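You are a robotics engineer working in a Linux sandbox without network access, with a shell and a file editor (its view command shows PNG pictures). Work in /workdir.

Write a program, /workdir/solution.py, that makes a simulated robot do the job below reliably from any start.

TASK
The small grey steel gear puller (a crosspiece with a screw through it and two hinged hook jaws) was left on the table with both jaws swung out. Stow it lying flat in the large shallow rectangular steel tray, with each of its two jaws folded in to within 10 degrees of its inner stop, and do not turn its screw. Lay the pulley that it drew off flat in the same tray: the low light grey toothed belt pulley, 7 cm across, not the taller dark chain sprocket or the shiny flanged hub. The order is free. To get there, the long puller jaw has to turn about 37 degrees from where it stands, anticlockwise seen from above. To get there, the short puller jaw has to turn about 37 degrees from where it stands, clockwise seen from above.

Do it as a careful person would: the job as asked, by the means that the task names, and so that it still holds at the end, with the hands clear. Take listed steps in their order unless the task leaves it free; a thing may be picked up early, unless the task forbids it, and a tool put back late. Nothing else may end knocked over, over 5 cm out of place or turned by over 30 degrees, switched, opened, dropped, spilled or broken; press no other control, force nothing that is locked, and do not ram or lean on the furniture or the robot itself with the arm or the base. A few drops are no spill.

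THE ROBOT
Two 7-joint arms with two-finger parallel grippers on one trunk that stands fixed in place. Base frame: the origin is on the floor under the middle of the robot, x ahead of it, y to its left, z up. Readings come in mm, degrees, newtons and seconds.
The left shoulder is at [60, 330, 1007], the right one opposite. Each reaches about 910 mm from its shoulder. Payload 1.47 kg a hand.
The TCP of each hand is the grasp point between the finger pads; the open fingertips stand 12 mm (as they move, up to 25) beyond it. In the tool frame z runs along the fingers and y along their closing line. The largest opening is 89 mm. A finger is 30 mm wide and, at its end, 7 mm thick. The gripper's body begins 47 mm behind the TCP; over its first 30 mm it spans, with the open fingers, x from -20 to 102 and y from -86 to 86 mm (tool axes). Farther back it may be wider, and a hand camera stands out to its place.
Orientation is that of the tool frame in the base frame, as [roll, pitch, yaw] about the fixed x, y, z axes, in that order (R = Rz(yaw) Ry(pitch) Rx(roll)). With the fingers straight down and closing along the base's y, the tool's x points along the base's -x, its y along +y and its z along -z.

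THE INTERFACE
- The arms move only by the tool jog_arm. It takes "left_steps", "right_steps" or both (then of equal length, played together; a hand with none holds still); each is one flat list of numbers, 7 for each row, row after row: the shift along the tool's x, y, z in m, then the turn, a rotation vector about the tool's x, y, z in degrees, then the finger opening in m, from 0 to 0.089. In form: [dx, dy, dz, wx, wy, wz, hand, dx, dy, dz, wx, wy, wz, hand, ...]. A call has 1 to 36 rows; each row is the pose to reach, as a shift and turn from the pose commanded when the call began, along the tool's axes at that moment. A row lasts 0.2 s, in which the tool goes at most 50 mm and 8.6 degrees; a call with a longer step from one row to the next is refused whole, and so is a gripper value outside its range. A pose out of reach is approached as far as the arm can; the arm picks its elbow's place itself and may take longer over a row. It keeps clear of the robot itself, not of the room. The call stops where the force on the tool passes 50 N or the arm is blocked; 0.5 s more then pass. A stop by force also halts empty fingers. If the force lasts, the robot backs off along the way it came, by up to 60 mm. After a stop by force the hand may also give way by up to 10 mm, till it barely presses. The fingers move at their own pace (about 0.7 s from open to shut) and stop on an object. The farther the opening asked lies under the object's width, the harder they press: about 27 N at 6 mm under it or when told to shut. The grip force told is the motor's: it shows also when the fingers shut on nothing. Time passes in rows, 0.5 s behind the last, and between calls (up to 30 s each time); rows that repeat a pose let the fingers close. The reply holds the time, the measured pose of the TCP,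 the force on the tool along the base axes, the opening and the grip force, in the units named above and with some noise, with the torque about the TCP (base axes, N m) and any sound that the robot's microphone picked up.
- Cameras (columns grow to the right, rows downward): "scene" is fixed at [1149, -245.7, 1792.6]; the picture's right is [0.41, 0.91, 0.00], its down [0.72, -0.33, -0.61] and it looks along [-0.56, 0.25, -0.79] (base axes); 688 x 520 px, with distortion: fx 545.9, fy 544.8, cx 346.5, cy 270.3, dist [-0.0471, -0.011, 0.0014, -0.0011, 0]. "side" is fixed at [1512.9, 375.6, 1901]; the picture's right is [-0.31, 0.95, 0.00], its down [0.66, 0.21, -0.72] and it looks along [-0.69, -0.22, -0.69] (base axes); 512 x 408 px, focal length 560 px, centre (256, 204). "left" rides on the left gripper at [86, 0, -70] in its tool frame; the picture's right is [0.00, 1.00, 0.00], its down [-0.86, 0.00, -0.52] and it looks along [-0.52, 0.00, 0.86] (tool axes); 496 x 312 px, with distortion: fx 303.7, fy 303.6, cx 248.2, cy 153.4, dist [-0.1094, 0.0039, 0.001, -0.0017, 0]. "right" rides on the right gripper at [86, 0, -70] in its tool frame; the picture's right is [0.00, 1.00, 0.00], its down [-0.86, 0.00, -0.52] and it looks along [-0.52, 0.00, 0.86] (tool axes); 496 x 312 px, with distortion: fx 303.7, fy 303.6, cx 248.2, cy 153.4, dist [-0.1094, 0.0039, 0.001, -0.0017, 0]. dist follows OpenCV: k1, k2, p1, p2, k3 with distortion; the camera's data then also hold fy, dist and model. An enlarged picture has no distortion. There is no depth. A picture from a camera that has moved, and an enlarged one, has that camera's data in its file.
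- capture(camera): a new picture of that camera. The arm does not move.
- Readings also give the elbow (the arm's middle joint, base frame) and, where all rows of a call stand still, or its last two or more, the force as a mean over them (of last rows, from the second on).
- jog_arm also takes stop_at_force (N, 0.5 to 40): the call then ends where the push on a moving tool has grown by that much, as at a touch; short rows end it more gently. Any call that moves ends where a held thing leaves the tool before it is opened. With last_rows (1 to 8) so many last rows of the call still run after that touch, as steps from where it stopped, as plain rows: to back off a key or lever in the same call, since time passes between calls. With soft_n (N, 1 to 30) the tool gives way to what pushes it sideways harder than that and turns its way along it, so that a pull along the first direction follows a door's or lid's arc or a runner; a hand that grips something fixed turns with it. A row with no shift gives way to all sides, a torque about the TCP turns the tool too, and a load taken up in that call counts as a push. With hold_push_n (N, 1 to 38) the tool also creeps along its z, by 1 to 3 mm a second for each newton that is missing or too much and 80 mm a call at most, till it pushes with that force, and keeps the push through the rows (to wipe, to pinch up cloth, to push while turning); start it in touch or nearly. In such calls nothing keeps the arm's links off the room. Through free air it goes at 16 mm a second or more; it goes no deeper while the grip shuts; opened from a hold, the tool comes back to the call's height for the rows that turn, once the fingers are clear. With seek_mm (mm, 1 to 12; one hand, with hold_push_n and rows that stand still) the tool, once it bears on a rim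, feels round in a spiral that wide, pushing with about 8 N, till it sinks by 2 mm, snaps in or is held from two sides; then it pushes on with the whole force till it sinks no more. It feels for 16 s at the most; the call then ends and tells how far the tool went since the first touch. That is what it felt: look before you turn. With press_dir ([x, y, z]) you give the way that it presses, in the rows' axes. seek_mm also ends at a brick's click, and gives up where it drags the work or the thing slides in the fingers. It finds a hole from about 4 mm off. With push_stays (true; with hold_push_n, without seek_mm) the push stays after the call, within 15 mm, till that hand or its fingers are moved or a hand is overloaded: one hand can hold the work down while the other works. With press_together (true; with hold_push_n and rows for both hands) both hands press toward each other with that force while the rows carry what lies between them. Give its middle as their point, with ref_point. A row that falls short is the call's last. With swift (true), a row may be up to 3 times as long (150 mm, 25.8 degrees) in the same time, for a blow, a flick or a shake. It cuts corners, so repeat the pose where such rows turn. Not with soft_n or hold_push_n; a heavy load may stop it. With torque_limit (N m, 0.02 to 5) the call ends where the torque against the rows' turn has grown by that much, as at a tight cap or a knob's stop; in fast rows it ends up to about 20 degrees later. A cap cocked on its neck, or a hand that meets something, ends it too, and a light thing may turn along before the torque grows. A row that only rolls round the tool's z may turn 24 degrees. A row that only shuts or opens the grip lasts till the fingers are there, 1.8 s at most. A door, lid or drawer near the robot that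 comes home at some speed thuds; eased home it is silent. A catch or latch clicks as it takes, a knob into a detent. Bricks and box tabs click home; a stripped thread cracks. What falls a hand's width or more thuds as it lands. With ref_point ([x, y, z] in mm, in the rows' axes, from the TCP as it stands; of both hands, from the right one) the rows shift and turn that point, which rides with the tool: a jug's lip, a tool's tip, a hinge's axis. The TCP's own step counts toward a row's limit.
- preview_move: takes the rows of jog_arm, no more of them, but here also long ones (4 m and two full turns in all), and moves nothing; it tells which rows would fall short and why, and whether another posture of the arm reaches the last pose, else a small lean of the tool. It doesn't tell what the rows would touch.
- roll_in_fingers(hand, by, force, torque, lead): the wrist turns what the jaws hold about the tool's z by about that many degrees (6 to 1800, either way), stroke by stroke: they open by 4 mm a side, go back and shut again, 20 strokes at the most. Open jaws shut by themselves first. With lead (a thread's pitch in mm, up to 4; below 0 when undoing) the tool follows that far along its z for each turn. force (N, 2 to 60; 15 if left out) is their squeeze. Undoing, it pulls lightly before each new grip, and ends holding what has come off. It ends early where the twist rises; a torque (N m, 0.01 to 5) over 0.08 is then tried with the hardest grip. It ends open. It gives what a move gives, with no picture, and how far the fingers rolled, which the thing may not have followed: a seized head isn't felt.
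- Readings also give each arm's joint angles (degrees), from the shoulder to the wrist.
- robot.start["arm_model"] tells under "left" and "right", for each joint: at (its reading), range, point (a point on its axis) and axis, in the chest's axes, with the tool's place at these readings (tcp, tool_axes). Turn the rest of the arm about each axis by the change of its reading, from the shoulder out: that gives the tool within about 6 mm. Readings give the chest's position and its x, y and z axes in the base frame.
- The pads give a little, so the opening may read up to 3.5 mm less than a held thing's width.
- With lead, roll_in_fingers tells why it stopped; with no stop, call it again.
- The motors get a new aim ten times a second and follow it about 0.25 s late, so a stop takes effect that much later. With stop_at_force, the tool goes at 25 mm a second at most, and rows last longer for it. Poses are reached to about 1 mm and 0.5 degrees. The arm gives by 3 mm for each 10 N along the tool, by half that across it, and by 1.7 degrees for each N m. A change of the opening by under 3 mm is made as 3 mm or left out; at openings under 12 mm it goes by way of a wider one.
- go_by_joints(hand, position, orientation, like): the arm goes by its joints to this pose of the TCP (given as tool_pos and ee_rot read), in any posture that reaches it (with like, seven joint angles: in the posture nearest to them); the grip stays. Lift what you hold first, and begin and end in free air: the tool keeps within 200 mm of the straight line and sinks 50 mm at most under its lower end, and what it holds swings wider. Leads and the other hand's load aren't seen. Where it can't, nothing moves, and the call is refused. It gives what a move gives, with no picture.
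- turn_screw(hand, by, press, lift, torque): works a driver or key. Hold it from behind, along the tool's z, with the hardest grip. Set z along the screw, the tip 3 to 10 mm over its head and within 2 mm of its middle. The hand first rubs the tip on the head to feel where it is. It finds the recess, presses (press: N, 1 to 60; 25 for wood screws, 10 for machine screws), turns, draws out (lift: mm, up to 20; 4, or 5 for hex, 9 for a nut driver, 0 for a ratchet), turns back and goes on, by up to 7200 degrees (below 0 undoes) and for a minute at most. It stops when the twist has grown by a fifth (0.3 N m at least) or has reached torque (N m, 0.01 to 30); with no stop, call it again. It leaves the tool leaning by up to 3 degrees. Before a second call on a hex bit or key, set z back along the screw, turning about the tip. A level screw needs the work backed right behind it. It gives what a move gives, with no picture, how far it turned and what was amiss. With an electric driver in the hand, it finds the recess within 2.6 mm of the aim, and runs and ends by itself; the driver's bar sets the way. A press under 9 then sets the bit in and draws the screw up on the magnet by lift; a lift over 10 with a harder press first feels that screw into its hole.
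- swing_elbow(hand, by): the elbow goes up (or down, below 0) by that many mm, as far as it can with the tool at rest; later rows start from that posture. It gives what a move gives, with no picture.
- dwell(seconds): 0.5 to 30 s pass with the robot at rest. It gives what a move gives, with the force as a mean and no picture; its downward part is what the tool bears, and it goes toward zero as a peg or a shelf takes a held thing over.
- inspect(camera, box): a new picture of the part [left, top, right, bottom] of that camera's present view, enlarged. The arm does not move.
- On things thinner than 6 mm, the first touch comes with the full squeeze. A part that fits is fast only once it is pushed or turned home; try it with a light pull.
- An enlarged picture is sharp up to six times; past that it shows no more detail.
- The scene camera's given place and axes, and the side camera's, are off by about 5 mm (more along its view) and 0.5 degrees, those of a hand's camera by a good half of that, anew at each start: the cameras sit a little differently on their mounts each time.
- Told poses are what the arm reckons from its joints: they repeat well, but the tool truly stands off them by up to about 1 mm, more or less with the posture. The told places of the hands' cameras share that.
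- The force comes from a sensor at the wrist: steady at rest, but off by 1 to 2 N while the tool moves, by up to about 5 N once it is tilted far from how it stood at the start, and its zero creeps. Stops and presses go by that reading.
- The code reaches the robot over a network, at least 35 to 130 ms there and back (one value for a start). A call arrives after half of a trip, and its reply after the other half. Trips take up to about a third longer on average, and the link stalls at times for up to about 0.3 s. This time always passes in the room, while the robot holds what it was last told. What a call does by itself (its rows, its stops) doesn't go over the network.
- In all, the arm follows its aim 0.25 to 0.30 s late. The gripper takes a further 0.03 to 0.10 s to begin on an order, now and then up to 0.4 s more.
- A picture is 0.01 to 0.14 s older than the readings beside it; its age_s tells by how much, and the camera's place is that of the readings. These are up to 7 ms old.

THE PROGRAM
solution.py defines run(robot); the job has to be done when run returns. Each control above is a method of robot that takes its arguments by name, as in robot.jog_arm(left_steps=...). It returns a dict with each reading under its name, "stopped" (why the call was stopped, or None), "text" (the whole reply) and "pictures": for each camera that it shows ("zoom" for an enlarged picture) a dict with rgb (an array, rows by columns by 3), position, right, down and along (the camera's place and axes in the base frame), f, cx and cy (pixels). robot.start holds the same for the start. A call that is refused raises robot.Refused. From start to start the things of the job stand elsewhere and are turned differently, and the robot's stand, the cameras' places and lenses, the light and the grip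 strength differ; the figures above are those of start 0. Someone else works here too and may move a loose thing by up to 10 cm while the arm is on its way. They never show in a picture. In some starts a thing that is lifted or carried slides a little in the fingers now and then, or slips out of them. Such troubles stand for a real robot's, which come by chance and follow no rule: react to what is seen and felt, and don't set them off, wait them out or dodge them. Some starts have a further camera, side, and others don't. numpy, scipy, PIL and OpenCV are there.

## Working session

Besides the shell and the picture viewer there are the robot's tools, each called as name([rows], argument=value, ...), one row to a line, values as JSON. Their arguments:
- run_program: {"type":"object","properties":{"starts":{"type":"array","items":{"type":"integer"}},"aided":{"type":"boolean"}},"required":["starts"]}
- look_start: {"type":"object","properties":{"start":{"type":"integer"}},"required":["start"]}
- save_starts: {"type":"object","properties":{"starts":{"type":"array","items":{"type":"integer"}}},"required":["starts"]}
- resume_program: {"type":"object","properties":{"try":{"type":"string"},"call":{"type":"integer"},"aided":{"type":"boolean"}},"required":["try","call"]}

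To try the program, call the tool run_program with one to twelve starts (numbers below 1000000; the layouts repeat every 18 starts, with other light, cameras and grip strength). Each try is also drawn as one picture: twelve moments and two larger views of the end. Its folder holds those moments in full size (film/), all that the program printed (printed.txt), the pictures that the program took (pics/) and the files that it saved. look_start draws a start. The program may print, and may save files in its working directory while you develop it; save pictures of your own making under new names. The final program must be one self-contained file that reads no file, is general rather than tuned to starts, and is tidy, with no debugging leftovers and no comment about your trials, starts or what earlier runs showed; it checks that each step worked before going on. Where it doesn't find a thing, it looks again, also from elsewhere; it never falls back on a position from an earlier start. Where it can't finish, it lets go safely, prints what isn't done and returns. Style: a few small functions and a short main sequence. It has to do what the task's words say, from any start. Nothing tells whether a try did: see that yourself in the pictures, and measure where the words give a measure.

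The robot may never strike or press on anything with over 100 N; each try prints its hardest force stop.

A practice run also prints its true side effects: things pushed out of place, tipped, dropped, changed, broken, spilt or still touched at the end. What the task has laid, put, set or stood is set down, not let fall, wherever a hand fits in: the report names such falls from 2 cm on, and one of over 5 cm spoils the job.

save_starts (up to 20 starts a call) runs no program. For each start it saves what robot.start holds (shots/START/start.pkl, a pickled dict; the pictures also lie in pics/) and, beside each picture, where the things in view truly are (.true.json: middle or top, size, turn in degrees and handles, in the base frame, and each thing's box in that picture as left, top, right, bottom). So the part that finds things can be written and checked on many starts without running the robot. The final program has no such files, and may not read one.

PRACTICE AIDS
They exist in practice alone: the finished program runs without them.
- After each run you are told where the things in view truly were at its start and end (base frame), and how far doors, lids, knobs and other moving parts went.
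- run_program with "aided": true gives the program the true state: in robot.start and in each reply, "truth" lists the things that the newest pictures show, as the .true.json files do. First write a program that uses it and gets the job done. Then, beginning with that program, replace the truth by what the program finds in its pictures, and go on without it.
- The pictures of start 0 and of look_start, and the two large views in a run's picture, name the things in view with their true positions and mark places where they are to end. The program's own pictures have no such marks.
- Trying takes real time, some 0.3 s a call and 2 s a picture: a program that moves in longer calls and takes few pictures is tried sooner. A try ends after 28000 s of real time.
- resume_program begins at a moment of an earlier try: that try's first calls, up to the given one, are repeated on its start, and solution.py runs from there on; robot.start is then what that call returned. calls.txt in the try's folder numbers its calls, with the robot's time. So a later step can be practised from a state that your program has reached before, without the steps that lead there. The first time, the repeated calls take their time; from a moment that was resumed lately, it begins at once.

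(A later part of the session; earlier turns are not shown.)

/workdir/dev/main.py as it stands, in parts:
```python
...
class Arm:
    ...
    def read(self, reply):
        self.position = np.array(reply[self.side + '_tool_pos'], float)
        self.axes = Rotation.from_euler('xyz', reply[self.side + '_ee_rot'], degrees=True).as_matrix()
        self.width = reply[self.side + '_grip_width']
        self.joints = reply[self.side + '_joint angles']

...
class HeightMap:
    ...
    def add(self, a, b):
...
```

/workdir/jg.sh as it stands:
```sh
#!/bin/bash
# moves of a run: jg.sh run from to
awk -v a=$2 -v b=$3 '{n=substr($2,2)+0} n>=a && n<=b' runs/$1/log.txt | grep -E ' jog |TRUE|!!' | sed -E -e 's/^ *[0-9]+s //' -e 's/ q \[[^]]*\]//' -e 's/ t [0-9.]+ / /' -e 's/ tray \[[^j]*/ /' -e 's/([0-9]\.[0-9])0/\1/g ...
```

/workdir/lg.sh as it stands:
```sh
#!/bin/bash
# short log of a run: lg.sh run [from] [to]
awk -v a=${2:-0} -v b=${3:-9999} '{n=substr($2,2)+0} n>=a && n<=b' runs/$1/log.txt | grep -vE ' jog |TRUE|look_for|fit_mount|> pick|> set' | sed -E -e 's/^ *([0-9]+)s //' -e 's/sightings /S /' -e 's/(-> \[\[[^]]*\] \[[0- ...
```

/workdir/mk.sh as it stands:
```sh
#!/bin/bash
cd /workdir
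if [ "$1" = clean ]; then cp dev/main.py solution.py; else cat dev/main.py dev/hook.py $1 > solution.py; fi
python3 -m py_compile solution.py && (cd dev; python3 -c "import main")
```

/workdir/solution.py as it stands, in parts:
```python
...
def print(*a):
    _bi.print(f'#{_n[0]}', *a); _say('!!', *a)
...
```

```bash
cd /workdir; ./lg.sh 017_start58 | grep -v refine1 | grep -v way_out; ./jg.sh 017_start58 105 110 | cut -c1-170;  ./jg.sh 017_start58 211 215 | cut -c1-170
```

```text
#0 > survey
#79 S v26 27 tray -> 0.81 <(672,-277) y-88 b-0.7 t(6,-1)> 0.56
#86 S v28 2 tray -> 0.92 <(672,-273) y-88 b-2.3 t(0,-0)> 0.85
#86 S v26 27 puller -> 0.67 <(665,115) y-55 b-1.4 t(5,-2)> 0.60
#94 S v30 2 puller -> 0.72 <(665,114) y-56 b-0.9 t(1,-3)> 0.54
#94 measure_jaws -> 34 36
#94 S v26 27 pulley -> 0.71 <(756,391) y0.0 b-0.9 t(1,1)> 0.34
#98 S v32 2 pulley -> 0.78 <(756,391) y0.0 b-0.4 t(3,1)>
#98 plan_move puller -> 27 left g(0 l0 r0 h26) -56 (538,102) 10 False
#110 !! Setback: the puller slipped out of the fingers
#110 > survey
#190 S v60 2 tray -> 0.92 <(671,-273) y-88 b-2.2 t(1,-1)> 0.41
#197 S v62 2 puller -> 0.74 <(649,110) y-39 b-2.2 t(2,2)> 0.37
#197 measure_jaws -> 33 36
#201 S v64 2 pulley -> 0.78 <(759,392) y0.0 b0.1 t(4,-6)>
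#201 plan_move puller -> 29 right g(0 l0 r10 h32) -38 (641,-284) 30 True
#215 !! Setback: the puller slipped out of the fingers
#215 > survey
#318 S v98 2 tray -> 0.92 <(671,-273) y-88 b-2.3 t(0,-1)> 0.42
#326 S v100 2 puller -> 0.71 <(639,116) y-30 b-1.8 t(1,1)> 0.46
#326 measure_jaws -> 40 46
#330 S v102 2 pulley -> 0.78 <(756,391) y0.0 b-0.8 t(3,1)>
#330 plan_move puller -> 30 right g(180 l0 r-10 h32) -30 (631,-274) -170 True
#353 S v108 2 puller -> 0.92 <(631,-273) y-170 b2.9 t(-0,-3)> 0.28
#353 measure_jaws -> 42 45
#353 plan_fold -> 2.80 right g(180 l0 r0 h14)
#353 > fold_jaws right
#369 S v113 2 puller -> 0.92 <(630,-272) y-171 b4.5 t(-2,-2)> 0.29
#369 measure_jaws -> 20 38
#369 plan_fold -> 2.80 right g(180 l0 r0 h14)
#369 > fold_jaws right
#385 S v118 2 puller -> 0.93 <(631,-272) y-171 b3.6 t(-0,-3)> 0.32
#385 measure_jaws -> 20 37
#385 plan_fold -> 3.53 right g(175 l0 r0 h14)
#385 > fold_jaws right
#407 S v123 2 puller -> 0.92 <(637,-273) y-165 b3.5 t(-1,-2)> 0.28
#407 measure_jaws -> -3.50 -4.50
#407 plan_move pulley -> 35 left g(0 l0 r0 h21) 68 (538,102) -60 False
#431 S v128 2 pulley -> 0.69 <(536,102) y0.0 b-0.0 t(3,4)>
#431 plan_move pulley -> 20 right g(0 l8 r0 h23) 64 (752,-311) -50 True
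#438 !! Setback: the pulley is no longer where it was
#438 > survey
#531 S v159 2 tray -> 0.92 <(671,-273) y-88 b-1.9 t(0,-1)> 0.86
#538 S v161 2 puller -> 0.92 <(637,-274) y-165 b4.6 t(-2,-2)> 0.26
#538 measure_jaws -> -4.00 -4.00
#546 S v163 2 pulley -> 0.73 <(601,99) y0.0 b-0.8 t(1,-3)>
#550 S v165 2 pulley -> 0.71 <(599,99) y0.0 b1.1 t(3,5)>
#550 plan_move pulley -> 21 right g(0 l0 r0 h21) 76 (752,-311) -40 True
#574 S v171 2 pulley -> 0.81 <(752,-312) y0.0 b2.5 t(-0,-4)>
#581 S v173 2 tray -> 0.94 <(671,-273) y-88 b-1.9 t(0,-1)> 0.37
#588 S v175 2 puller -> 0.91 <(637,-274) y-165 b3.1 t(-3,-3)> 0.31
#588 measure_jaws -> -3.50 -4.50
#594 S v177 2 pulley -> 0.80 <(751,-313) y0.0 b3.8 t(-0,0)>
#106 jog l 4 [658 125 886] [-179 0.4 -56] w 43 0.4 F [0.5 0.9 0.3]
#106 TRUE puller [666, 116, 871] y-56 t0 pulley [758, 392, 873] y-66 t0 jaws/screw [35, 35, 1440]
#107 jog l 4 [658 125 886] [179 0.3 -56] w 41 27 F [-0.6 0.5 0.4]
#107 TRUE puller [665, 115, 871] y-56 t0 pulley [758, 392, 873] y-66 t0 jaws/screw [35, 34, 1440]
#108 jog l 6 10 [637 127 888] [179 0.2 -42] w 41 27 F [0.0 0.6 -2.7]
#108 TRUE puller [647, 119, 872] y-42 t0 pulley [758, 392, 873] y-66 t0 jaws/screw [35, 34, 1440]
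#109 jog l 2 [638 127 899] [179 -0.2 -42] w 41 28 F [0.0 0.3 -2.6]
#109 TRUE puller [648, 119, 884] y-42 t0 pulley [758, 392, 873] y-66 t0 jaws/screw [35, 34, 1440]
#110 jog l 5 [639 127 971] [-179 -0.2 -41] w 27 0.1 F [-0.2 0.7 -0.9] ODD ['stopped in row 4 (left hand): the held thing left the tool
#110 TRUE puller [651, 111, 871] y-39 t0 pulley [758, 392, 873] y-66 t0 jaws/screw [33, 35, 1440]
#110 !! Setback: the puller slipped out of the fingers
#211 jog r 4 [637 116 892] [-169 0.1 -38] w 43 0.3 F [0.7 0.4 0.4]
#212 jog r 4 [637 116 892] [-169 0.1 -38] w 42 27 F [-0.3 -0.8 0.4]
#212 TRUE puller [651, 110, 871] y-39 t0 pulley [758, 392, 873] y-66 t0 jaws/screw [33, 35, 1440]
#213 jog r 3 10 [633 120 892] [-170 -0.3 -36] w 42 28 F [0.2 -0.1 -2.4]
#213 TRUE puller [647, 114, 872] y-36 t1 pulley [758, 392, 873] y-66 t0 jaws/screw [33, 35, 1440]
#214 jog r 2 [633 121 905] [-170 0.2 -36] w 42 28 F [0.7 -0.2 -2.5]
#214 TRUE puller [647, 115, 885] y-36 t1 pulley [758, 392, 873] y-66 t0 jaws/screw [33, 35, 1440]
#215 jog r 5 [633 121 977] [-168 -0.5 -36] w 26 0.2 F [0.1 -0.4 -0.5] ODD ['stopped in row 4 (right hand): the held thing left the tool
#215 TRUE puller [641, 117, 871] y-30 t0 pulley [758, 392, 873] y-66 t0 jaws/screw [40, 44, 1440]
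#215 !! Setback: the puller slipped out of the fingers
```

```bash
cd /workdir; ./jg.sh 017_start54 135 140 | cut -c1-170;  ./jg.sh 017_start54 254 259 | cut -c1-170; ./jg.sh 017_start63 204 209 | cut -c1-170; ./lg.sh 017_start63 208 330 | grep -v refine1
```

```text
#136 jog r 4 [549 100 885] [-179 0.2 9.7] w 42 0.0 F [-0.2 0.5 0.4]
#137 jog r 4 [549 100 885] [-179 0.2 9.7] w 41 24 F [-0.9 -0.2 1.7]
#137 TRUE puller [563, 102, 871] y10 t0 pulley [708, 446, 873] y-104 t0 jaws/screw [35, 34, 1440]
#138 jog r 2 [548 100 898] [180 -0.2 9.7] w 41 25 F [-0.2 0.3 -2.3]
#138 TRUE puller [564, 102, 880] y9 t1 pulley [708, 446, 873] y-104 t0 jaws/screw [35, 34, 1440]
#139 jog r 4 [549 100 952] [180 -0.3 9.7] w 26 0.1 F [-0.5 0.5 -0.1] ODD ['stopped in row 4 (right hand): the held thing left the tool
#139 TRUE puller [562, 106, 871] y4 t0 pulley [708, 446, 873] y-104 t0 jaws/screw [44, 44, 1440]
#139 !! Setback: the puller slipped out of the fingers
#140 jog r 8 [548 99 1143] [-173 -9.8 9.1] w 26 0.0 F [-0.1 0.4 0.0]
#255 jog r 4 [549 106 886] [180 0.4 -176] w 42 0.1 F [-0.2 0.2 0.2]
#256 jog r 4 [549 106 886] [180 0.5 -176] w 41 25 F [-0.2 0.6 0.1]
#257 jog r 2 [549 107 902] [179 0.2 -177] w 33 4.7 F [-0.6 -0.5 5.1]
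#257 TRUE puller [562, 107, 871] y3 t0 pulley [708, 446, 873] y-104 t0 jaws/screw [44, 44, 1440]
#258 jog r 3 [550 106 902] [179 -0.3 -177] w 26 0.1 F [0.2 0.6 1.9] ODD ['stopped in row 1 (right hand): the held thing left the tool
#258 !! Setback: the puller slipped out of the fingers
#259 jog r 9 [550 106 1143] [172 9.7 -177] w 26 0.1 F [-0.5 0.4 0.1]
#204 jog r 4 [539 149 881] [-180 0.2 68] w 73 0.1 F [-0.4 0.1 0.1]
#205 jog r 4 [539 149 881] [-180 0.2 68] w 70 25 F [-1.1 0.2 0.5]
#206 jog r 2 [539 148 892] [179 -0.2 67] w 70 25 F [-0.4 0.0 -4.1]
#206 TRUE puller [628, -250, 875] y-19 t0 pulley [539, 150, 884] y-20 t0 jaws/screw [-4.0, -4.0, 1440]
#207 jog r 4 [539 150 938] [179 -0.1 67] w 70 26 F [-0.2 -0.1 -4.2]
#207 TRUE puller [628, -250, 875] y-19 t0 pulley [539, 151, 929] y-20 t0 jaws/screw [-4.0, -4.0, 1440]
#208 jog r 22 [593 82 981] [180 0.0 55] w 56 0.1 F [-0.8 0.1 -0.3] ODD ['stopped in row 5 (right hand): the held thing left the tool
#208 TRUE puller [628, -250, 875] y-19 t0 pulley [482, 166, 873] y149 t180 jaws/screw [-4.0, -4.0, 1440]
#208 !! Setback: the pulley slipped out of the fingers
#209 jog r 8 [593 82 1143] [175 -15 56] w 56 0.1 F [-0.4 -0.1 0.1]
#208 !! Setback: the pulley slipped out of the fingers
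#208 > survey
#297 S v83 2 tray -> 0.87 <(655,-268) y41 b-1.1 t(-2,-1)> 0.42
#302 S v85 2 puller -> 0.86 <(627,-250) y-19 b4.4 t(2,1)> 0.38
#302 measure_jaws -> -4.50 -2.50
#310 S v87 2 pulley -> 
#316 S v89 4 pulley T -> 0.84 <(480,167) y0.0 b-2.4 t(-0,-0)> 0.83
#322 S v91 2 pulley -> 0.35 <(480,165) y0.0 b-0.5 t(-4,1)>
#326 S v93 4 pulley T -> 0.67 <(481,166) y0.0 b-0.7 t(-3,-0)> 0.67
#326 plan_move pulley -> 20 right g(0 l8 r0 h23) 48 (731,-309) -20 True
#326 way_out -> (0.0,0.0) 0.00
```

```bash
cd /workdir; python3 - <<'EOF'
import ast,re,collections
src=open('dev/main.py').read(); t=ast.parse(src)
names=collections.Counter(re.findall(r'[A-Za-z_]\w*',src))
defs=set()
for n in ast.walk(t):
    if isinstance(n,(ast.FunctionDef,ast.ClassDef)): defs.add(n.name)
    if isinstance(n,ast.Name) and isinstance(n.ctx,ast.Store): defs.add(n.id)
    if isinstance(n,ast.Attribute) and isinstance(n.ctx,ast.Store): defs.add(n.attr)
    if isinstance(n,ast.alias): defs.add(n.asname or n.name)
    if isinstance(n,ast.arg): defs.add(n.arg)
print('used once:',[d for d in defs if names[d]<2])
for f in ast.walk(t):
    if isinstance(f,ast.FunctionDef):
        st={n.id for n in ast.walk(f) if isinstance(n,ast.Name) and isinstance(n.ctx,ast.Store)}|{a.arg for a in f.args.args}
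        ld={n.id for n in ast.walk(f) if isinstance(n,ast.Name) and isinstance(n.ctx,ast.Load)}
        if st-ld-{'_','self'}: print(f.name,st-ld)
        if f.end_lineno-f.lineno>24: print('long',f.name,f.end_lineno-f.lineno)
EOF
grep -nE 'open\(|truth|pickle|print\(|start [0-9]|trial' dev/main.py; ./mk.sh clean; cmp solution.py dev/main.py && echo same
```

```text
used once: []
long search 33
long sweep 29
1140:            print('Setback:', trouble)
1145:        print('Not done: the hands are not clear, as', trouble)
1147:        print('Not done:', job)
same
```

run_program(starts=[1008,1009,1010,1011,1012,1013,1014,1015,1016,1017,1018,1019])

```text
start 1008: the program ran to its end; ended at 820 s after 474 calls; force stops 0; side effects: none; picture: runs/018_start1008/film.png
truly, at the start (base frame, mm): two-jaw gear puller middle [667.0, 116.0, 871.0], turned -56.0 degrees; drip tray top [604.0, -337.0, 864.0], turned 122.0 degrees; long puller jaw middle [655.0, 69.0, 868.0], turned to 35.0 degrees (shut -4.0, open 45.0); short puller jaw middle [711.0, 103.0, 868.0], turned to 35.0 degrees (shut -4.0, open 45.0); toothed timing pulley middle [708.0, 446.0, 873.0], turned -104.0 degrees; pitted thin-wall tube middle [542.0, 304.0, 925.0], turned 0.0 degrees; split coupling cover middle [524.0, -40.0, 892.0], turned 0.0 degrees; black step pulley middle [528.0, 224.0, 888.0], turned 0.0 degrees; wide steel tube middle [630.0, 310.0, 924.0], turned 0.0 degrees; flanged chain sprocket middle [631.0, 223.0, 887.0], turned 0.0 degrees; dark v-belt sheave middle [648.0, -46.0, 872.0], turned 0.0 degrees; puller forcing screw middle [639.0, 157.0, 868.0], turned to 1440.0 degrees (shut 0.0, open 6912.0); stainless drip tray middle [604.0, -337.0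, 870.0], turned 122.0 degrees; polished stepped shaft middle [673.0, 22.0, 873.0], turned 0.0 degrees
truly, at the end (base frame, mm): two-jaw gear puller middle [569.0, -345.0, 875.0], turned 1.0 degrees; drip tray top [604.0, -337.0, 864.0], turned 122.0 degrees; long puller jaw middle [599.0, -366.0, 872.0], turned to -4.0 degrees (shut -4.0, open 45.0); short puller jaw middle [599.0, -330.0, 872.0], turned to -4.0 degrees (shut -4.0, open 45.0); toothed timing pulley middle [695.0, -328.0, 877.0], turned 92.0 degrees; pitted thin-wall tube middle [542.0, 304.0, 925.0], turned 0.0 degrees; puller forcing screw middle [520.0, -346.0, 872.0], turned to 1439.6 degrees (shut 0.0, open 6912.0); black step pulley middle [528.0, 224.0, 888.0], turned 0.0 degrees; wide steel tube middle [630.0, 310.0, 924.0], turned 0.0 degrees; stainless drip tray middle [604.0, -337.0, 870.0], turned 122.0 degrees; flanged chain sprocket middle [631.0, 223.0, 887.0], turned 0.0 degrees; split coupling cover middle [524.0, -40.0, 892.0], turned 0.0 degrees; seamed steel pipe middle [712.0, 303.0, 925.0], turned 0.0 degrees
truly, parts that move: long puller jaw turns from -4 (shut) to 45 (open) degrees: 35 at the start, -4 to 43.9 on the way, -4 at the end; short puller jaw turns from -4 (shut) to 45 (open) degrees: 35 at the start, -4 to 35.7 on the way, -4 at the end; puller forcing screw turns from 0 (shut) to 6912 (open) degrees: 1440 at the start, 1439.5 to 1440 on the way, 1439.6 at the end; bearing inner ring turns from 0 (shut) to 360 (open) degrees: 0 at the start, 0 to 0 on the way, 0 at the end; black valve button slides from 0 (shut) to 4 (open) mm: -0 at the start, -0 to -0 on the way, -0 at the end; puller screw point slides from 0 (shut) to 24 (open) mm: 5 at the start,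 5 to 5 on the way, 5 at the end
Setback: the puller slipped out of the fingers
Setback: the pulley slipped out of the fingers

start 1009: the program ran to its end; ended at 492 s after 229 calls; force stops 0; side effects: none; picture: runs/018_start1009/film.png
truly, at the start (base frame, mm): two-jaw gear puller middle [681.0, 61.0, 871.0], turned -65.0 degrees; drip tray top [653.0, -355.0, 864.0], turned -45.0 degrees; long puller jaw middle [662.0, 17.0, 868.0], turned to 35.0 degrees (shut -4.0, open 45.0); short puller jaw middle [723.0, 40.0, 868.0], turned to 35.0 degrees (shut -4.0, open 45.0); toothed timing pulley middle [645.0, 355.0, 873.0], turned 160.0 degrees; split coupling cover middle [524.0, -90.0, 892.0], turned 0.0 degrees; pitted thin-wall tube middle [542.0, 254.0, 925.0], turned 0.0 degrees; black step pulley middle [528.0, 174.0, 888.0], turned 0.0 degrees; wide steel tube middle [630.0, 260.0, 924.0], turned 0.0 degrees; dark v-belt sheave middle [648.0, -96.0, 872.0], turned 0.0 degrees; flanged chain sprocket middle [631.0, 173.0, 887.0], turned 0.0 degrees; polished stepped shaft middle [673.0, -28.0, 873.0], turned 0.0 degrees; puller forcing screw middle [661.0, 105.0, 868.0], turned to 1440.0 degrees (shut 0.0, open 6912.0); seamed steel pipe middle [712.0, 253.0, 925.0], turned 0.0 degrees; stainless drip tray middle [653.0, -355.0, 870.0], turned -45.0 degrees
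truly, at the end (base frame, mm): two-jaw gear puller middle [629.0, -363.0, 875.0], turned 32.0 degrees; drip tray top [653.0, -355.0, 864.0], turned -45.0 degrees; long puller jaw middle [665.0, -366.0, 872.0], turned to -3.9 degrees (shut -4.0, open 45.0); short puller jaw middle [646.0, -335.0, 872.0], turned to -4.0 degrees (shut -4.0, open 45.0); toothed timing pulley middle [724.0, -298.0, 877.0], turned 12.0 degrees; pitted thin-wall tube middle [542.0, 254.0, 925.0], turned 0.0 degrees; black step pulley middle [528.0, 174.0, 888.0], turned 0.0 degrees; wide steel tube middle [630.0, 260.0, 924.0], turned 0.0 degrees; puller forcing screw middle [587.0, -389.0, 872.0], turned to 1440.0 degrees (shut 0.0, open 6912.0); split coupling cover middle [524.0, -90.0, 892.0], turned 0.0 degrees; flanged chain sprocket middle [631.0, 173.0, 887.0], turned 0.0 degrees; stainless drip tray middle [653.0, -355.0, 870.0], turned -45.0 degrees; seamed steel pipe middle [712.0, 253.0, 925.0], turned 0.0 degrees
truly, parts that move: long puller jaw turns from -4 (shut) to 45 (open) degrees: 35 at the start, -3.9 to 35 on the way, -3.9 at the end; short puller jaw turns from -4 (shut) to 45 (open) degrees: 35 at the start, -4 to 35 on the way, -4 at the end; puller forcing screw turns from 0 (shut) to 6912 (open) degrees: 1440 at the start, 1440 to 1440 on the way, 1440 at the end; bearing inner ring turns from 0 (shut) to 360 (open) degrees: 0 at the start, 0 to 0 on the way, 0 at the end; black valve button slides from 0 (shut) to 4 (open) mm: -0 at the start, -0 to -0 on the way, -0 at the end; puller screw point slides from 0 (shut) to 24 (open) mm: 5 at the start, 5 to 5 on the way, 5 at the end

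start 1010: the program ran to its end; ended at 517 s after 238 calls; force stops 0; side effects: none; picture: runs/018_start1010/film.png
truly, at the start (base frame, mm): two-jaw gear puller middle [667.0, 116.0, 871.0], turned -56.0 degrees; drip tray top [650.0, -323.0, 864.0], turned 109.0 degrees; long puller jaw middle [655.0, 69.0, 868.0], turned to 35.0 degrees (shut -4.0, open 45.0); short puller jaw middle [711.0, 103.0, 868.0], turned to 35.0 degrees (shut -4.0, open 45.0); toothed timing pulley middle [800.0, 427.0, 873.0], turned 87.0 degrees; pitted thin-wall tube middle [542.0, 304.0, 925.0], turned 0.0 degrees; black step pulley middle [528.0, 224.0, 888.0], turned 0.0 degrees; split coupling cover middle [524.0, -40.0, 892.0], turned 0.0 degrees; wide steel tube middle [630.0, 310.0, 924.0], turned 0.0 degrees; flanged chain sprocket middle [631.0, 223.0, 887.0], turned 0.0 degrees; puller forcing screw middle [639.0, 157.0, 868.0], turned to 1440.0 degrees (shut 0.0, open 6912.0); seamed steel pipe middle [712.0, 303.0, 925.0], turned 0.0 degrees; dark v-belt sheave middle [648.0, -46.0, 872.0], turned 0.0 degrees; polished stepped shaft middle [673.0, 22.0, 873.0], turned 0.0 degrees; narrow rusty pipe middle [788.0, 305.0, 925.0], turned 0.0 degrees; stainless drip tray middle [650.0, -323.0, 870.0], turned 109.0 degrees
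truly, at the end (base frame, mm): two-jaw gear puller middle [627.0, -318.0, 875.0], turned 12.0 degrees; drip tray top [650.0, -323.0, 864.0], turned 109.0 degrees; long puller jaw middle [660.0, -333.0, 872.0], turned to -4.0 degrees (shut -4.0, open 45.0); short puller jaw middle [653.0, -298.0, 872.0], turned to -3.9 degrees (shut -4.0, open 45.0); toothed timing pulley middle [740.0, -312.0, 877.0], turned -45.0 degrees; pitted thin-wall tube middle [542.0, 304.0, 925.0], turned 0.0 degrees; black step pulley middle [528.0, 224.0, 888.0], turned 0.0 degrees; wide steel tube middle [630.0, 310.0, 924.0], turned 0.0 degrees; puller forcing screw middle [578.0, -329.0, 872.0], turned to 1440.0 degrees (shut 0.0, open 6912.0); flanged chain sprocket middle [631.0, 223.0, 887.0], turned 0.0 degrees; stainless drip tray middle [650.0, -323.0, 870.0], turned 109.0 degrees; split coupling cover middle [524.0, -40.0, 892.0], turned 0.0 degrees; seamed steel pipe middle [712.0, 303.0, 925.0], turned 0.0 degrees
truly, parts that move: long puller jaw turns from -4 (shut) to 45 (open) degrees: 35 at the start, -4 to 35 on the way, -4 at the end; short puller jaw turns from -4 (shut) to 45 (open) degrees: 35 at the start, -3.9 to 35 on the way, -3.9 at the end; puller forcing screw turns from 0 (shut) to 6912 (open) degrees: 1440 at the start, 1440 to 1440 on the way, 1440 at the end; bearing inner ring turns from 0 (shut) to 360 (open) degrees: 0 at the start, 0 to 0 on the way, 0 at the end; black valve button slides from 0 (shut) to 4 (open) mm: -0 at the start, -0 to -0 on the way, -0 at the end; puller screw point slides from 0 (shut) to 24 (open) mm: 5 at the start, 5 to 5 on the way, 5 at the end

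start 1011: the program ran to its end; ended at 438 s after 208 calls; force stops 0; side effects: none; picture: runs/018_start1011/film.png
truly, at the start (base frame, mm): two-jaw gear puller middle [595.0, 110.0, 871.0], turned -58.0 degrees; drip tray top [585.0, -291.0, 864.0], turned -64.0 degrees; long puller jaw middle [581.0, 64.0, 868.0], turned to 34.8 degrees (shut -4.0, open 45.0); short puller jaw middle [639.0, 95.0, 868.0], turned to 35.0 degrees (shut -4.0, open 45.0); toothed timing pulley middle [577.0, 395.0, 873.0], turned -172.0 degrees; split coupling cover middle [524.0, -40.0, 892.0], turned 0.0 degrees; pitted thin-wall tube middle [542.0, 304.0, 925.0], turned 0.0 degrees; black step pulley middle [528.0, 224.0, 888.0], turned 0.0 degrees; puller forcing screw middle [569.0, 152.0, 868.0], turned to 1440.0 degrees (shut 0.0, open 6912.0); dark v-belt sheave middle [648.0, -46.0, 872.0], turned 0.0 degrees; wide steel tube middle [630.0, 310.0, 924.0], turned 0.0 degrees; stainless drip tray middle [585.0, -291.0, 870.0], turned -64.0 degrees; flanged chain sprocket middle [631.0, 223.0, 887.0], turned 0.0 degrees; polished stepped shaft middle [673.0, 22.0, 873.0], turned 0.0 degrees
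truly, at the end (base frame, mm): two-jaw gear puller middle [559.0, -304.0, 875.0], turned -150.0 degrees; drip tray top [585.0, -291.0, 864.0], turned -63.0 degrees; long puller jaw middle [523.0, -299.0, 872.0], turned to -4.0 degrees (shut -4.0, open 45.0); short puller jaw middle [540.0, -331.0, 872.0], turned to -3.9 degrees (shut -4.0, open 45.0); toothed timing pulley middle [671.0, -303.0, 877.0], turned -66.0 degrees; pitted thin-wall tube middle [542.0, 304.0, 925.0], turned 0.0 degrees; black step pulley middle [528.0, 224.0, 888.0], turned 0.0 degrees; wide steel tube middle [630.0, 310.0, 924.0], turned 0.0 degrees; stainless drip tray middle [585.0, -291.0, 870.0], turned -63.0 degrees; puller forcing screw middle [602.0, -279.0, 872.0], turned to 1440.0 degrees (shut 0.0, open 6912.0); flanged chain sprocket middle [631.0, 223.0, 887.0], turned 0.0 degrees; split coupling cover middle [524.0, -40.0, 892.0], turned 0.0 degrees; seamed steel pipe middle [712.0, 303.0, 925.0], turned 0.0 degrees
truly, parts that move: long puller jaw turns from -4 (shut) to 45 (open) degrees: 34.8 at the start, -4 to 34.8 on the way, -4 at the end; short puller jaw turns from -4 (shut) to 45 (open) degrees: 35 at the start, -3.9 to 35 on the way, -3.9 at the end; puller forcing screw turns from 0 (shut) to 6912 (open) degrees: 1440 at the start, 1440 to 1440 on the way, 1440 at the end; bearing inner ring turns from 0 (shut) to 360 (open) degrees: 0 at the start, 0 to 0 on the way, 0 at the end; black valve button slides from 0 (shut) to 4 (open) mm: -0 at the start, -0 to -0 on the way, -0 at the end

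start 1012: the program ran to its end; ended at 500 s after 235 calls; force stops 0; side effects: none; picture: runs/018_start1012/film.png
truly, at the start (base frame, mm): two-jaw gear puller middle [667.0, 116.0, 871.0], turned -56.0 degrees; drip tray top [674.0, -273.0, 864.0], turned 92.0 degrees; long puller jaw middle [655.0, 69.0, 868.0], turned to 35.0 degrees (shut -4.0, open 45.0); short puller jaw middle [711.0, 103.0, 868.0], turned to 35.0 degrees (shut -4.0, open 45.0); toothed timing pulley middle [758.0, 392.0, 873.0], turned -66.0 degrees; pitted thin-wall tube middle [542.0, 304.0, 925.0], turned 0.0 degrees; split coupling cover middle [524.0, -40.0, 892.0], turned 0.0 degrees; black step pulley middle [528.0, 224.0, 888.0], turned 0.0 degrees; wide steel tube middle [630.0, 310.0, 924.0], turned 0.0 degrees; flanged chain sprocket middle [631.0, 223.0, 887.0], turned 0.0 degrees; puller forcing screw middle [639.0, 157.0, 868.0], turned to 1440.0 degrees (shut 0.0, open 6912.0); dark v-belt sheave middle [648.0, -46.0, 872.0], turned 0.0 degrees; seamed steel pipe middle [712.0, 303.0, 925.0], turned 0.0 degrees; polished stepped shaft middle [673.0, 22.0, 873.0], turned 0.0 degrees; stainless drip tray middle [674.0, -273.0, 870.0], turned 92.0 degrees; narrow rusty pipe middle [788.0, 305.0, 925.0], turned 0.0 degrees
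truly, at the end (base frame, mm): two-jaw gear puller middle [642.0, -282.0, 875.0], turned 22.0 degrees; drip tray top [674.0, -273.0, 864.0], turned 92.0 degrees; long puller jaw middle [677.0, -291.0, 872.0], turned to -4.0 degrees (shut -4.0, open 45.0); short puller jaw middle [664.0, -257.0, 872.0], turned to -4.0 degrees (shut -4.0, open 45.0); toothed timing pulley middle [752.0, -240.0, 877.0], turned 134.0 degrees; pitted thin-wall tube middle [542.0, 304.0, 925.0], turned 0.0 degrees; black step pulley middle [528.0, 224.0, 888.0], turned 0.0 degrees; wide steel tube middle [630.0, 310.0, 924.0], turned 0.0 degrees; puller forcing screw middle [596.0, -301.0, 872.0], turned to 1440.0 degrees (shut 0.0, open 6912.0); flanged chain sprocket middle [631.0, 223.0, 887.0], turned 0.0 degrees; split coupling cover middle [524.0, -40.0, 892.0], turned 0.0 degrees; seamed steel pipe middle [712.0, 303.0, 925.0], turned 0.0 degrees; stainless drip tray middle [674.0, -273.0, 870.0], turned 92.0 degrees
truly, parts that move: long puller jaw turns from -4 (shut) to 45 (open) degrees: 35 at the start, -4 to 35 on the way, -4 at the end; short puller jaw turns from -4 (shut) to 45 (open) degrees: 35 at the start, -4 to 35 on the way, -4 at the end; puller forcing screw turns from 0 (shut) to 6912 (open) degrees: 1440 at the start, 1440 to 1440 on the way, 1440 at the end; bearing inner ring turns from 0 (shut) to 360 (open) degrees: 0 at the start, 0 to 0 on the way, 0 at the end; black valve button slides from 0 (shut) to 4 (open) mm: -0 at the start, -0 to -0 on the way, -0 at the end; puller screw point slides from 0 (shut) to 24 (open) mm: 5 at the start, 5 to 5 on the way, 5 at the end

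start 1013: the program ran to its end; ended at 394 s after 195 calls; force stops 0; side effects: none; picture: runs/018_start1013/film.png
truly, at the start (base frame, mm): two-jaw gear puller middle [620.0, 108.0, 871.0], turned -29.0 degrees; drip tray top [527.0, -321.0, 864.0], turned -172.0 degrees; long puller jaw middle [631.0, 61.0, 868.0], turned to 35.0 degrees (shut -4.0, open 45.0); short puller jaw middle [666.0, 117.0, 868.0], turned to 35.0 degrees (shut -4.0, open 45.0); toothed timing pulley middle [782.0, 122.0, 873.0], turned 124.0 degrees; split coupling cover middle [524.0, -40.0, 892.0], turned 0.0 degrees; pitted thin-wall tube middle [542.0, 304.0, 925.0], turned 0.0 degrees; black step pulley middle [528.0, 224.0, 888.0], turned 0.0 degrees; puller forcing screw middle [577.0, 131.0, 868.0], turned to 1440.0 degrees (shut 0.0, open 6912.0); wide steel tube middle [630.0, 310.0, 924.0], turned 0.0 degrees; stainless drip tray middle [527.0, -321.0, 870.0], turned -172.0 degrees; flanged chain sprocket middle [631.0, 223.0, 887.0], turned 0.0 degrees; dark v-belt sheave middle [648.0, -46.0, 872.0], turned 0.0 degrees; polished stepped shaft middle [673.0, 22.0, 873.0], turned 0.0 degrees; seamed steel pipe middle [712.0, 303.0, 925.0], turned 0.0 degrees
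truly, at the end (base frame, mm): two-jaw gear puller middle [512.0, -292.0, 875.0], turned -49.0 degrees; drip tray top [527.0, -321.0, 864.0], turned -172.0 degrees; long puller jaw middle [515.0, -328.0, 872.0], turned to -3.8 degrees (shut -4.0, open 45.0); short puller jaw middle [543.0, -304.0, 872.0], turned to -3.0 degrees (shut -4.0, open 45.0); toothed timing pulley middle [578.0, -396.0, 877.0], turned 56.0 degrees; pitted thin-wall tube middle [542.0, 304.0, 925.0], turned 0.0 degrees; puller forcing screw middle [479.0, -255.0, 872.0], turned to 1440.0 degrees (shut 0.0, open 6912.0); stainless drip tray middle [527.0, -321.0, 870.0], turned -172.0 degrees; black step pulley middle [528.0, 224.0, 888.0], turned 0.0 degrees; wide steel tube middle [630.0, 310.0, 924.0], turned 0.0 degrees; flanged chain sprocket middle [631.0, 223.0, 887.0], turned 0.0 degrees; split coupling cover middle [524.0, -40.0, 892.0], turned 0.0 degrees; seamed steel pipe middle [712.0, 303.0, 925.0], turned 0.0 degrees
truly, parts that move: long puller jaw turns from -4 (shut) to 45 (open) degrees: 35 at the start, -4 to 35 on the way, -3.8 at the end; short puller jaw turns from -4 (shut) to 45 (open) degrees: 35 at the start, -3 to 35.1 on the way, -3 at the end; puller forcing screw turns from 0 (shut) to 6912 (open) degrees: 1440 at the start, 1440 to 1440 on the way, 1440 at the end; bearing inner ring turns from 0 (shut) to 360 (open) degrees: 0 at the start, 0 to 0 on the way, 0 at the end; black valve button slides from 0 (shut) to 4 (open) mm: -0 at the start, -0 to -0 on the way, -0 at the end; puller screw point slides from 0 (shut) to 24 (open) mm: 5 at the start, 5 to 5 on the way, 5 at the end

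start 1014: the program ran to its end; ended at 655 s after 351 calls; force stops 0; side effects: none; picture: runs/018_start1014/film.png
truly, at the start (base frame, mm): two-jaw gear puller middle [667.0, 166.0, 871.0], turned -56.0 degrees; drip tray top [593.0, -292.0, 864.0], turned -86.0 degrees; long puller jaw middle [655.0, 119.0, 868.0], turned to 35.0 degrees (shut -4.0, open 45.0); short puller jaw middle [711.0, 153.0, 868.0], turned to 35.0 degrees (shut -4.0, open 45.0); toothed timing pulley middle [642.0, 451.0, 873.0], turned -27.0 degrees; split coupling cover middle [524.0, 10.0, 892.0], turned 0.0 degrees; black step pulley middle [528.0, 274.0, 888.0], turned 0.0 degrees; pitted thin-wall tube middle [542.0, 354.0, 925.0], turned 0.0 degrees; dark v-belt sheave middle [648.0, 4.0, 872.0], turned 0.0 degrees; stainless drip tray middle [593.0, -292.0, 870.0], turned -86.0 degrees; flanged chain sprocket middle [631.0, 273.0, 887.0], turned 0.0 degrees; polished stepped shaft middle [673.0, 72.0, 873.0], turned 0.0 degrees; wide steel tube middle [630.0, 360.0, 924.0], turned 0.0 degrees; puller forcing screw middle [639.0, 207.0, 868.0], turned to 1440.0 degrees (shut 0.0, open 6912.0); seamed steel pipe middle [712.0, 353.0, 925.0], turned 0.0 degrees
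truly, at the end (base frame, mm): two-jaw gear puller middle [563.0, -303.0, 875.0], turned 33.0 degrees; drip tray top [593.0, -292.0, 864.0], turned -86.0 degrees; long puller jaw middle [599.0, -305.0, 872.0], turned to -4.0 degrees (shut -4.0, open 45.0); short puller jaw middle [580.0, -274.0, 872.0], turned to -4.0 degrees (shut -4.0, open 45.0); toothed timing pulley middle [671.0, -246.0, 877.0], turned -154.0 degrees; pitted thin-wall tube middle [542.0, 354.0, 925.0], turned 0.0 degrees; black step pulley middle [528.0, 274.0, 888.0], turned 0.0 degrees; puller forcing screw middle [521.0, -329.0, 872.0], turned to 1440.0 degrees (shut 0.0, open 6912.0); wide steel tube middle [630.0, 360.0, 924.0], turned 0.0 degrees; stainless drip tray middle [593.0, -292.0, 870.0], turned -86.0 degrees; flanged chain sprocket middle [631.0, 273.0, 887.0], turned 0.0 degrees; seamed steel pipe middle [712.0, 353.0, 925.0], turned 0.0 degrees
truly, parts that move: long puller jaw turns from -4 (shut) to 45 (open) degrees: 35 at the start, -4 to 35.1 on the way, -4 at the end; short puller jaw turns from -4 (shut) to 45 (open) degrees: 35 at the start, -4 to 35 on the way, -4 at the end; puller forcing screw turns from 0 (shut) to 6912 (open) degrees: 1440 at the start, 1440 to 1440 on the way, 1440 at the end; bearing inner ring turns from 0 (shut) to 360 (open) degrees: 0 at the start, 0 to 0 on the way, 0 at the end; black valve button slides from 0 (shut) to 4 (open) mm: -0 at the start, -0 to -0 on the way, -0 at the end; puller screw point slides from 0 (shut) to 24 (open) mm: 5 at the start, 5 to 5 on the way, 5 at the end
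Setback: the pulley is no longer where it was

start 1015: the program ran to its end; ended at 407 s after 208 calls; force stops 0; side effects: none; picture: runs/018_start1015/film.png
truly, at the start (base frame, mm): two-jaw gear puller middle [452.0, 537.0, 871.0], turned 18.0 degrees; drip tray top [801.0, 279.0, 864.0], turned 53.0 degrees; long puller jaw middle [493.0, 512.0, 868.0], turned to 35.0 degrees (shut -4.0, open 45.0); short puller jaw middle [476.0, 576.0, 868.0], turned to 35.0 degrees (shut -4.0, open 45.0); toothed timing pulley middle [371.0, 441.0, 873.0], turned -31.0 degrees; puller forcing screw middle [405.0, 521.0, 868.0], turned to 1440.0 degrees (shut 0.0, open 6912.0); flanged chain sprocket middle [359.0, 604.0, 887.0], turned 45.0 degrees; polished stepped shaft middle [531.0, 492.0, 873.0], turned 45.0 degrees; black step pulley middle [285.0, 532.0, 888.0], turned 45.0 degrees; split coupling cover middle [469.0, 342.0, 892.0], turned 45.0 degrees; pitted thin-wall tube middle [239.0, 598.0, 925.0], turned 45.0 degrees; wide steel tube middle [297.0, 664.0, 924.0], turned 45.0 degrees; dark v-belt sheave middle [561.0, 426.0, 872.0], turned 45.0 degrees; seamed steel pipe middle [360.0, 718.0, 925.0], turned 45.0 degrees; bearing inner ring middle [647.0, 536.0, 892.0], turned to 0.0 degrees (shut 0.0, open 360.0); bright flanged hub middle [471.0, 729.0, 886.0], turned 45.0 degrees
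truly, at the end (base frame, mm): two-jaw gear puller middle [762.0, 284.0, 875.0], turned 141.0 degrees; drip tray top [801.0, 279.0, 864.0], turned 53.0 degrees; long puller jaw middle [753.0, 319.0, 872.0], turned to -4.0 degrees (shut -4.0, open 45.0); short puller jaw middle [730.0, 291.0, 872.0], turned to -3.5 degrees (shut -4.0, open 45.0); toothed timing pulley middle [885.0, 255.0, 877.0], turned 103.0 degrees; split coupling cover middle [469.0, 342.0, 892.0], turned 45.0 degrees; black step pulley middle [285.0, 532.0, 888.0], turned 45.0 degrees; pitted thin-wall tube middle [239.0, 598.0, 925.0], turned 45.0 degrees; dark v-belt sheave middle [561.0, 426.0, 872.0], turned 45.0 degrees; polished stepped shaft middle [531.0, 492.0, 873.0], turned 45.0 degrees; flanged chain sprocket middle [359.0, 604.0, 887.0], turned 45.0 degrees; wide steel tube middle [297.0, 664.0, 924.0], turned 45.0 degrees
truly, parts that move: long puller jaw turns from -4 (shut) to 45 (open) degrees: 35 at the start, -4 to 35 on the way, -4 at the end; short puller jaw turns from -4 (shut) to 45 (open) degrees: 35 at the start, -3.5 to 35 on the way, -3.5 at the end; puller forcing screw turns from 0 (shut) to 6912 (open) degrees: 1440 at the start, 1440 to 1440 on the way, 1440 at the end; bearing inner ring turns from 0 (shut) to 360 (open) degrees: 0 at the start, 0 to 0 on the way, 0 at the end; black valve button slides from 0 (shut) to 4 (open) mm: -0 at the start, -0 to -0 on the way, -0 at the end; puller screw point slides from 0 (shut) to 24 (open) mm: 5 at the start, 5 to 5 on the way, 5 at the end

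start 1016: the program ran to its end; ended at 485 s after 236 calls; force stops 0; side effects: none; picture: runs/018_start1016/film.png
truly, at the start (base frame, mm): two-jaw gear puller middle [667.0, 116.0, 871.0], turned -56.0 degrees; drip tray top [590.0, -285.0, 864.0], turned -90.0 degrees; long puller jaw middle [655.0, 69.0, 868.0], turned to 35.0 degrees (shut -4.0, open 45.0); short puller jaw middle [711.0, 103.0, 868.0], turned to 35.0 degrees (shut -4.0, open 45.0); toothed timing pulley middle [713.0, 228.0, 873.0], turned 0.0 degrees; pitted thin-wall tube middle [542.0, 304.0, 925.0], turned 0.0 degrees; black step pulley middle [528.0, 224.0, 888.0], turned 0.0 degrees; split coupling cover middle [524.0, -40.0, 892.0], turned 0.0 degrees; wide steel tube middle [630.0, 310.0, 924.0], turned 0.0 degrees; flanged chain sprocket middle [631.0, 223.0, 887.0], turned 0.0 degrees; puller forcing screw middle [639.0, 157.0, 868.0], turned to 1440.0 degrees (shut 0.0, open 6912.0); stainless drip tray middle [590.0, -285.0, 870.0], turned -90.0 degrees; dark v-belt sheave middle [648.0, -46.0, 872.0], turned 0.0 degrees; seamed steel pipe middle [712.0, 303.0, 925.0], turned 0.0 degrees; polished stepped shaft middle [673.0, 22.0, 873.0], turned 0.0 degrees
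truly, at the end (base frame, mm): two-jaw gear puller middle [559.0, -295.0, 875.0], turned 31.0 degrees; drip tray top [590.0, -285.0, 864.0], turned -90.0 degrees; long puller jaw middle [595.0, -299.0, 872.0], turned to -4.0 degrees (shut -4.0, open 45.0); short puller jaw middle [577.0, -267.0, 872.0], turned to -4.0 degrees (shut -4.0, open 45.0); toothed timing pulley middle [671.0, -245.0, 877.0], turned 34.0 degrees; pitted thin-wall tube middle [542.0, 304.0, 925.0], turned 0.0 degrees; puller forcing screw middle [517.0, -320.0, 872.0], turned to 1440.0 degrees (shut 0.0, open 6912.0); black step pulley middle [528.0, 224.0, 888.0], turned 0.0 degrees; wide steel tube middle [630.0, 310.0, 924.0], turned 0.0 degrees; stainless drip tray middle [590.0, -285.0, 870.0], turned -90.0 degrees; flanged chain sprocket middle [631.0, 223.0, 887.0], turned 0.0 degrees; split coupling cover middle [524.0, -40.0, 892.0], turned 0.0 degrees; seamed steel pipe middle [712.0, 303.0, 925.0], turned 0.0 degrees
truly, parts that move: long puller jaw turns from -4 (shut) to 45 (open) degrees: 35 at the start, -4 to 35 on the way, -4 at the end; short puller jaw turns from -4 (shut) to 45 (open) degrees: 35 at the start, -4 to 35 on the way, -4 at the end; puller forcing screw turns from 0 (shut) to 6912 (open) degrees: 1440 at the start, 1440 to 1440 on the way, 1440 at the end; bearing inner ring turns from 0 (shut) to 360 (open) degrees: 0 at the start, 0 to 0 on the way, 0 at the end; black valve button slides from 0 (shut) to 4 (open) mm: -0 at the start, -0 to -0 on the way, -0 at the end; puller screw point slides from 0 (shut) to 24 (open) mm: 5 at the start, 5 to 5 on the way, 5 at the end

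start 1017: the program ran to its end; ended at 498 s after 239 calls; force stops 0; side effects: none; picture: runs/018_start1017/film.png
truly, at the start (base frame, mm): two-jaw gear puller middle [667.0, 166.0, 871.0], turned -56.0 degrees; drip tray top [656.0, -269.0, 864.0], turned 41.0 degrees; long puller jaw middle [655.0, 119.0, 868.0], turned to 35.0 degrees (shut -4.0, open 45.0); short puller jaw middle [711.0, 153.0, 868.0], turned to 35.0 degrees (shut -4.0, open 45.0); toothed timing pulley middle [706.0, 482.0, 873.0], turned 53.0 degrees; pitted thin-wall tube middle [542.0, 354.0, 925.0], turned 0.0 degrees; black step pulley middle [528.0, 274.0, 888.0], turned 0.0 degrees; split coupling cover middle [524.0, 10.0, 892.0], turned 0.0 degrees; wide steel tube middle [630.0, 360.0, 924.0], turned 0.0 degrees; flanged chain sprocket middle [631.0, 273.0, 887.0], turned 0.0 degrees; puller forcing screw middle [639.0, 207.0, 868.0], turned to 1440.0 degrees (shut 0.0, open 6912.0); dark v-belt sheave middle [648.0, 4.0, 872.0], turned 0.0 degrees; seamed steel pipe middle [712.0, 353.0, 925.0], turned 0.0 degrees; stainless drip tray middle [656.0, -269.0, 870.0], turned 41.0 degrees; polished stepped shaft middle [673.0, 72.0, 873.0], turned 0.0 degrees; narrow rusty pipe middle [788.0, 355.0, 925.0], turned 0.0 degrees
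truly, at the end (base frame, mm): two-jaw gear puller middle [630.0, -251.0, 875.0], turned -19.0 degrees; drip tray top [656.0, -269.0, 864.0], turned 41.0 degrees; long puller jaw middle [651.0, -281.0, 872.0], turned to -4.0 degrees (shut -4.0, open 45.0); short puller jaw middle [663.0, -247.0, 872.0], turned to -3.7 degrees (shut -4.0, open 45.0); toothed timing pulley middle [740.0, -302.0, 877.0], turned -83.0 degrees; pitted thin-wall tube middle [542.0, 354.0, 925.0], turned 0.0 degrees; black step pulley middle [528.0, 274.0, 888.0], turned 0.0 degrees; wide steel tube middle [630.0, 360.0, 924.0], turned 0.0 degrees; puller forcing screw middle [584.0, -235.0, 872.0], turned to 1440.0 degrees (shut 0.0, open 6912.0); flanged chain sprocket middle [631.0, 273.0, 887.0], turned 0.0 degrees; stainless drip tray middle [656.0, -269.0, 870.0], turned 41.0 degrees; seamed steel pipe middle [712.0, 353.0, 925.0], turned 0.0 degrees
truly, parts that move: long puller jaw turns from -4 (shut) to 45 (open) degrees: 35 at the start, -4 to 35.1 on the way, -4 at the end; short puller jaw turns from -4 (shut) to 45 (open) degrees: 35 at the start, -3.7 to 35 on the way, -3.7 at the end; puller forcing screw turns from 0 (shut) to 6912 (open) degrees: 1440 at the start, 1440 to 1440 on the way, 1440 at the end; bearing inner ring turns from 0 (shut) to 360 (open) degrees: 0 at the start, 0 to 0 on the way, 0 at the end; black valve button slides from 0 (shut) to 4 (open) mm: -0 at the start, -0 to -0 on the way, -0 at the end; puller screw point slides from 0 (shut) to 24 (open) mm: 5 at the start, 5 to 5 on the way, 5 at the end

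start 1018: the program ran to its end; ended at 453 s after 212 calls; force stops 0; side effects: none; picture: runs/018_start1018/film.png
truly, at the start (base frame, mm): two-jaw gear puller middle [667.0, 166.0, 871.0], turned -56.0 degrees; drip tray top [717.0, -272.0, 864.0], turned 172.0 degrees; long puller jaw middle [655.0, 119.0, 868.0], turned to 35.0 degrees (shut -4.0, open 45.0); short puller jaw middle [711.0, 153.0, 868.0], turned to 35.0 degrees (shut -4.0, open 45.0); toothed timing pulley middle [554.0, 163.0, 873.0], turned 159.0 degrees; pitted thin-wall tube middle [542.0, 354.0, 925.0], turned 0.0 degrees; black step pulley middle [528.0, 274.0, 888.0], turned 0.0 degrees; split coupling cover middle [524.0, 10.0, 892.0], turned 0.0 degrees; wide steel tube middle [630.0, 360.0, 924.0], turned 0.0 degrees; flanged chain sprocket middle [631.0, 273.0, 887.0], turned 0.0 degrees; puller forcing screw middle [639.0, 207.0, 868.0], turned to 1440.0 degrees (shut 0.0, open 6912.0); dark v-belt sheave middle [648.0, 4.0, 872.0], turned 0.0 degrees; seamed steel pipe middle [712.0, 353.0, 925.0], turned 0.0 degrees; polished stepped shaft middle [673.0, 72.0, 873.0], turned 0.0 degrees
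truly, at the end (base frame, mm): two-jaw gear puller middle [729.0, -289.0, 875.0], turned -119.0 degrees; drip tray top [717.0, -272.0, 864.0], turned 172.0 degrees; long puller jaw middle [696.0, -305.0, 872.0], turned to -3.9 degrees (shut -4.0, open 45.0); short puller jaw middle [727.0, -322.0, 872.0], turned to -4.0 degrees (shut -4.0, open 45.0); toothed timing pulley middle [688.0, -194.0, 877.0], turned 33.0 degrees; pitted thin-wall tube middle [542.0, 354.0, 925.0], turned 0.0 degrees; black step pulley middle [528.0, 274.0, 888.0], turned 0.0 degrees; wide steel tube middle [630.0, 360.0, 924.0], turned 0.0 degrees; flanged chain sprocket middle [631.0, 273.0, 887.0], turned 0.0 degrees; seamed steel pipe middle [712.0, 353.0, 925.0], turned 0.0 degrees
truly, parts that move: long puller jaw turns from -4 (shut) to 45 (open) degrees: 35 at the start, -3.9 to 35.1 on the way, -3.9 at the end; short puller jaw turns from -4 (shut) to 45 (open) degrees: 35 at the start, -4 to 35 on the way, -4 at the end; puller forcing screw turns from 0 (shut) to 6912 (open) degrees: 1440 at the start, 1440 to 1440 on the way, 1440 at the end; bearing inner ring turns from 0 (shut) to 360 (open) degrees: 0 at the start, 0 to 0 on the way, 0 at the end; black valve button slides from 0 (shut) to 4 (open) mm: -0 at the start, -0 to -0 on the way, -0 at the end

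start 1019: the program ran to its end; ended at 480 s after 228 calls; force stops 0; side effects: none; picture: runs/018_start1019/film.png
truly, at the start (base frame, mm): two-jaw gear puller middle [717.0, 166.0, 871.0], turned -56.0 degrees; drip tray top [726.0, -245.0, 864.0], turned 23.0 degrees; long puller jaw middle [705.0, 119.0, 868.0], turned to 35.0 degrees (shut -4.0, open 45.0); short puller jaw middle [761.0, 153.0, 868.0], turned to 35.0 degrees (shut -4.0, open 45.0); toothed timing pulley middle [613.0, 159.0, 873.0], turned 138.0 degrees; split coupling cover middle [574.0, 10.0, 892.0], turned 0.0 degrees; black step pulley middle [578.0, 274.0, 888.0], turned 0.0 degrees; pitted thin-wall tube middle [592.0, 354.0, 925.0], turned 0.0 degrees; flanged chain sprocket middle [681.0, 273.0, 887.0], turned 0.0 degrees; dark v-belt sheave middle [698.0, 4.0, 872.0], turned 0.0 degrees; puller forcing screw middle [689.0, 207.0, 868.0], turned to 1440.0 degrees (shut 0.0, open 6912.0); wide steel tube middle [680.0, 360.0, 924.0], turned 0.0 degrees; stainless drip tray middle [726.0, -245.0, 870.0], turned 23.0 degrees
truly, at the end (base frame, mm): two-jaw gear puller middle [716.0, -217.0, 875.0], turned 123.0 degrees; drip tray top [726.0, -245.0, 864.0], turned 24.0 degrees; long puller jaw middle [718.0, -180.0, 872.0], turned to -4.0 degrees (shut -4.0, open 45.0); short puller jaw middle [687.0, -199.0, 872.0], turned to -4.0 degrees (shut -4.0, open 45.0); toothed timing pulley middle [724.0, -334.0, 877.0], turned 136.0 degrees; pitted thin-wall tube middle [592.0, 354.0, 925.0], turned 0.0 degrees; black step pulley middle [578.0, 274.0, 888.0], turned 0.0 degrees; wide steel tube middle [680.0, 360.0, 924.0], turned 0.0 degrees; flanged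 chain sprocket middle [681.0, 273.0, 887.0], turned 0.0 degrees
truly, parts that move: long puller jaw turns from -4 (shut) to 45 (open) degrees: 35 at the start, -4 to 35 on the way, -4 at the end; short puller jaw turns from -4 (shut) to 45 (open) degrees: 35 at the start, -4 to 35 on the way, -4 at the end; puller forcing screw turns from 0 (shut) to 6912 (open) degrees: 1440 at the start, 1440 to 1440 on the way, 1440 at the end; bearing inner ring turns from 0 (shut) to 360 (open) degrees: 0 at the start, 0 to 0 on the way, 0 at the end; puller screw point slides from 0 (shut) to 24 (open) mm: 5 at the start, 5 to 5 on the way, 5 at the end
```

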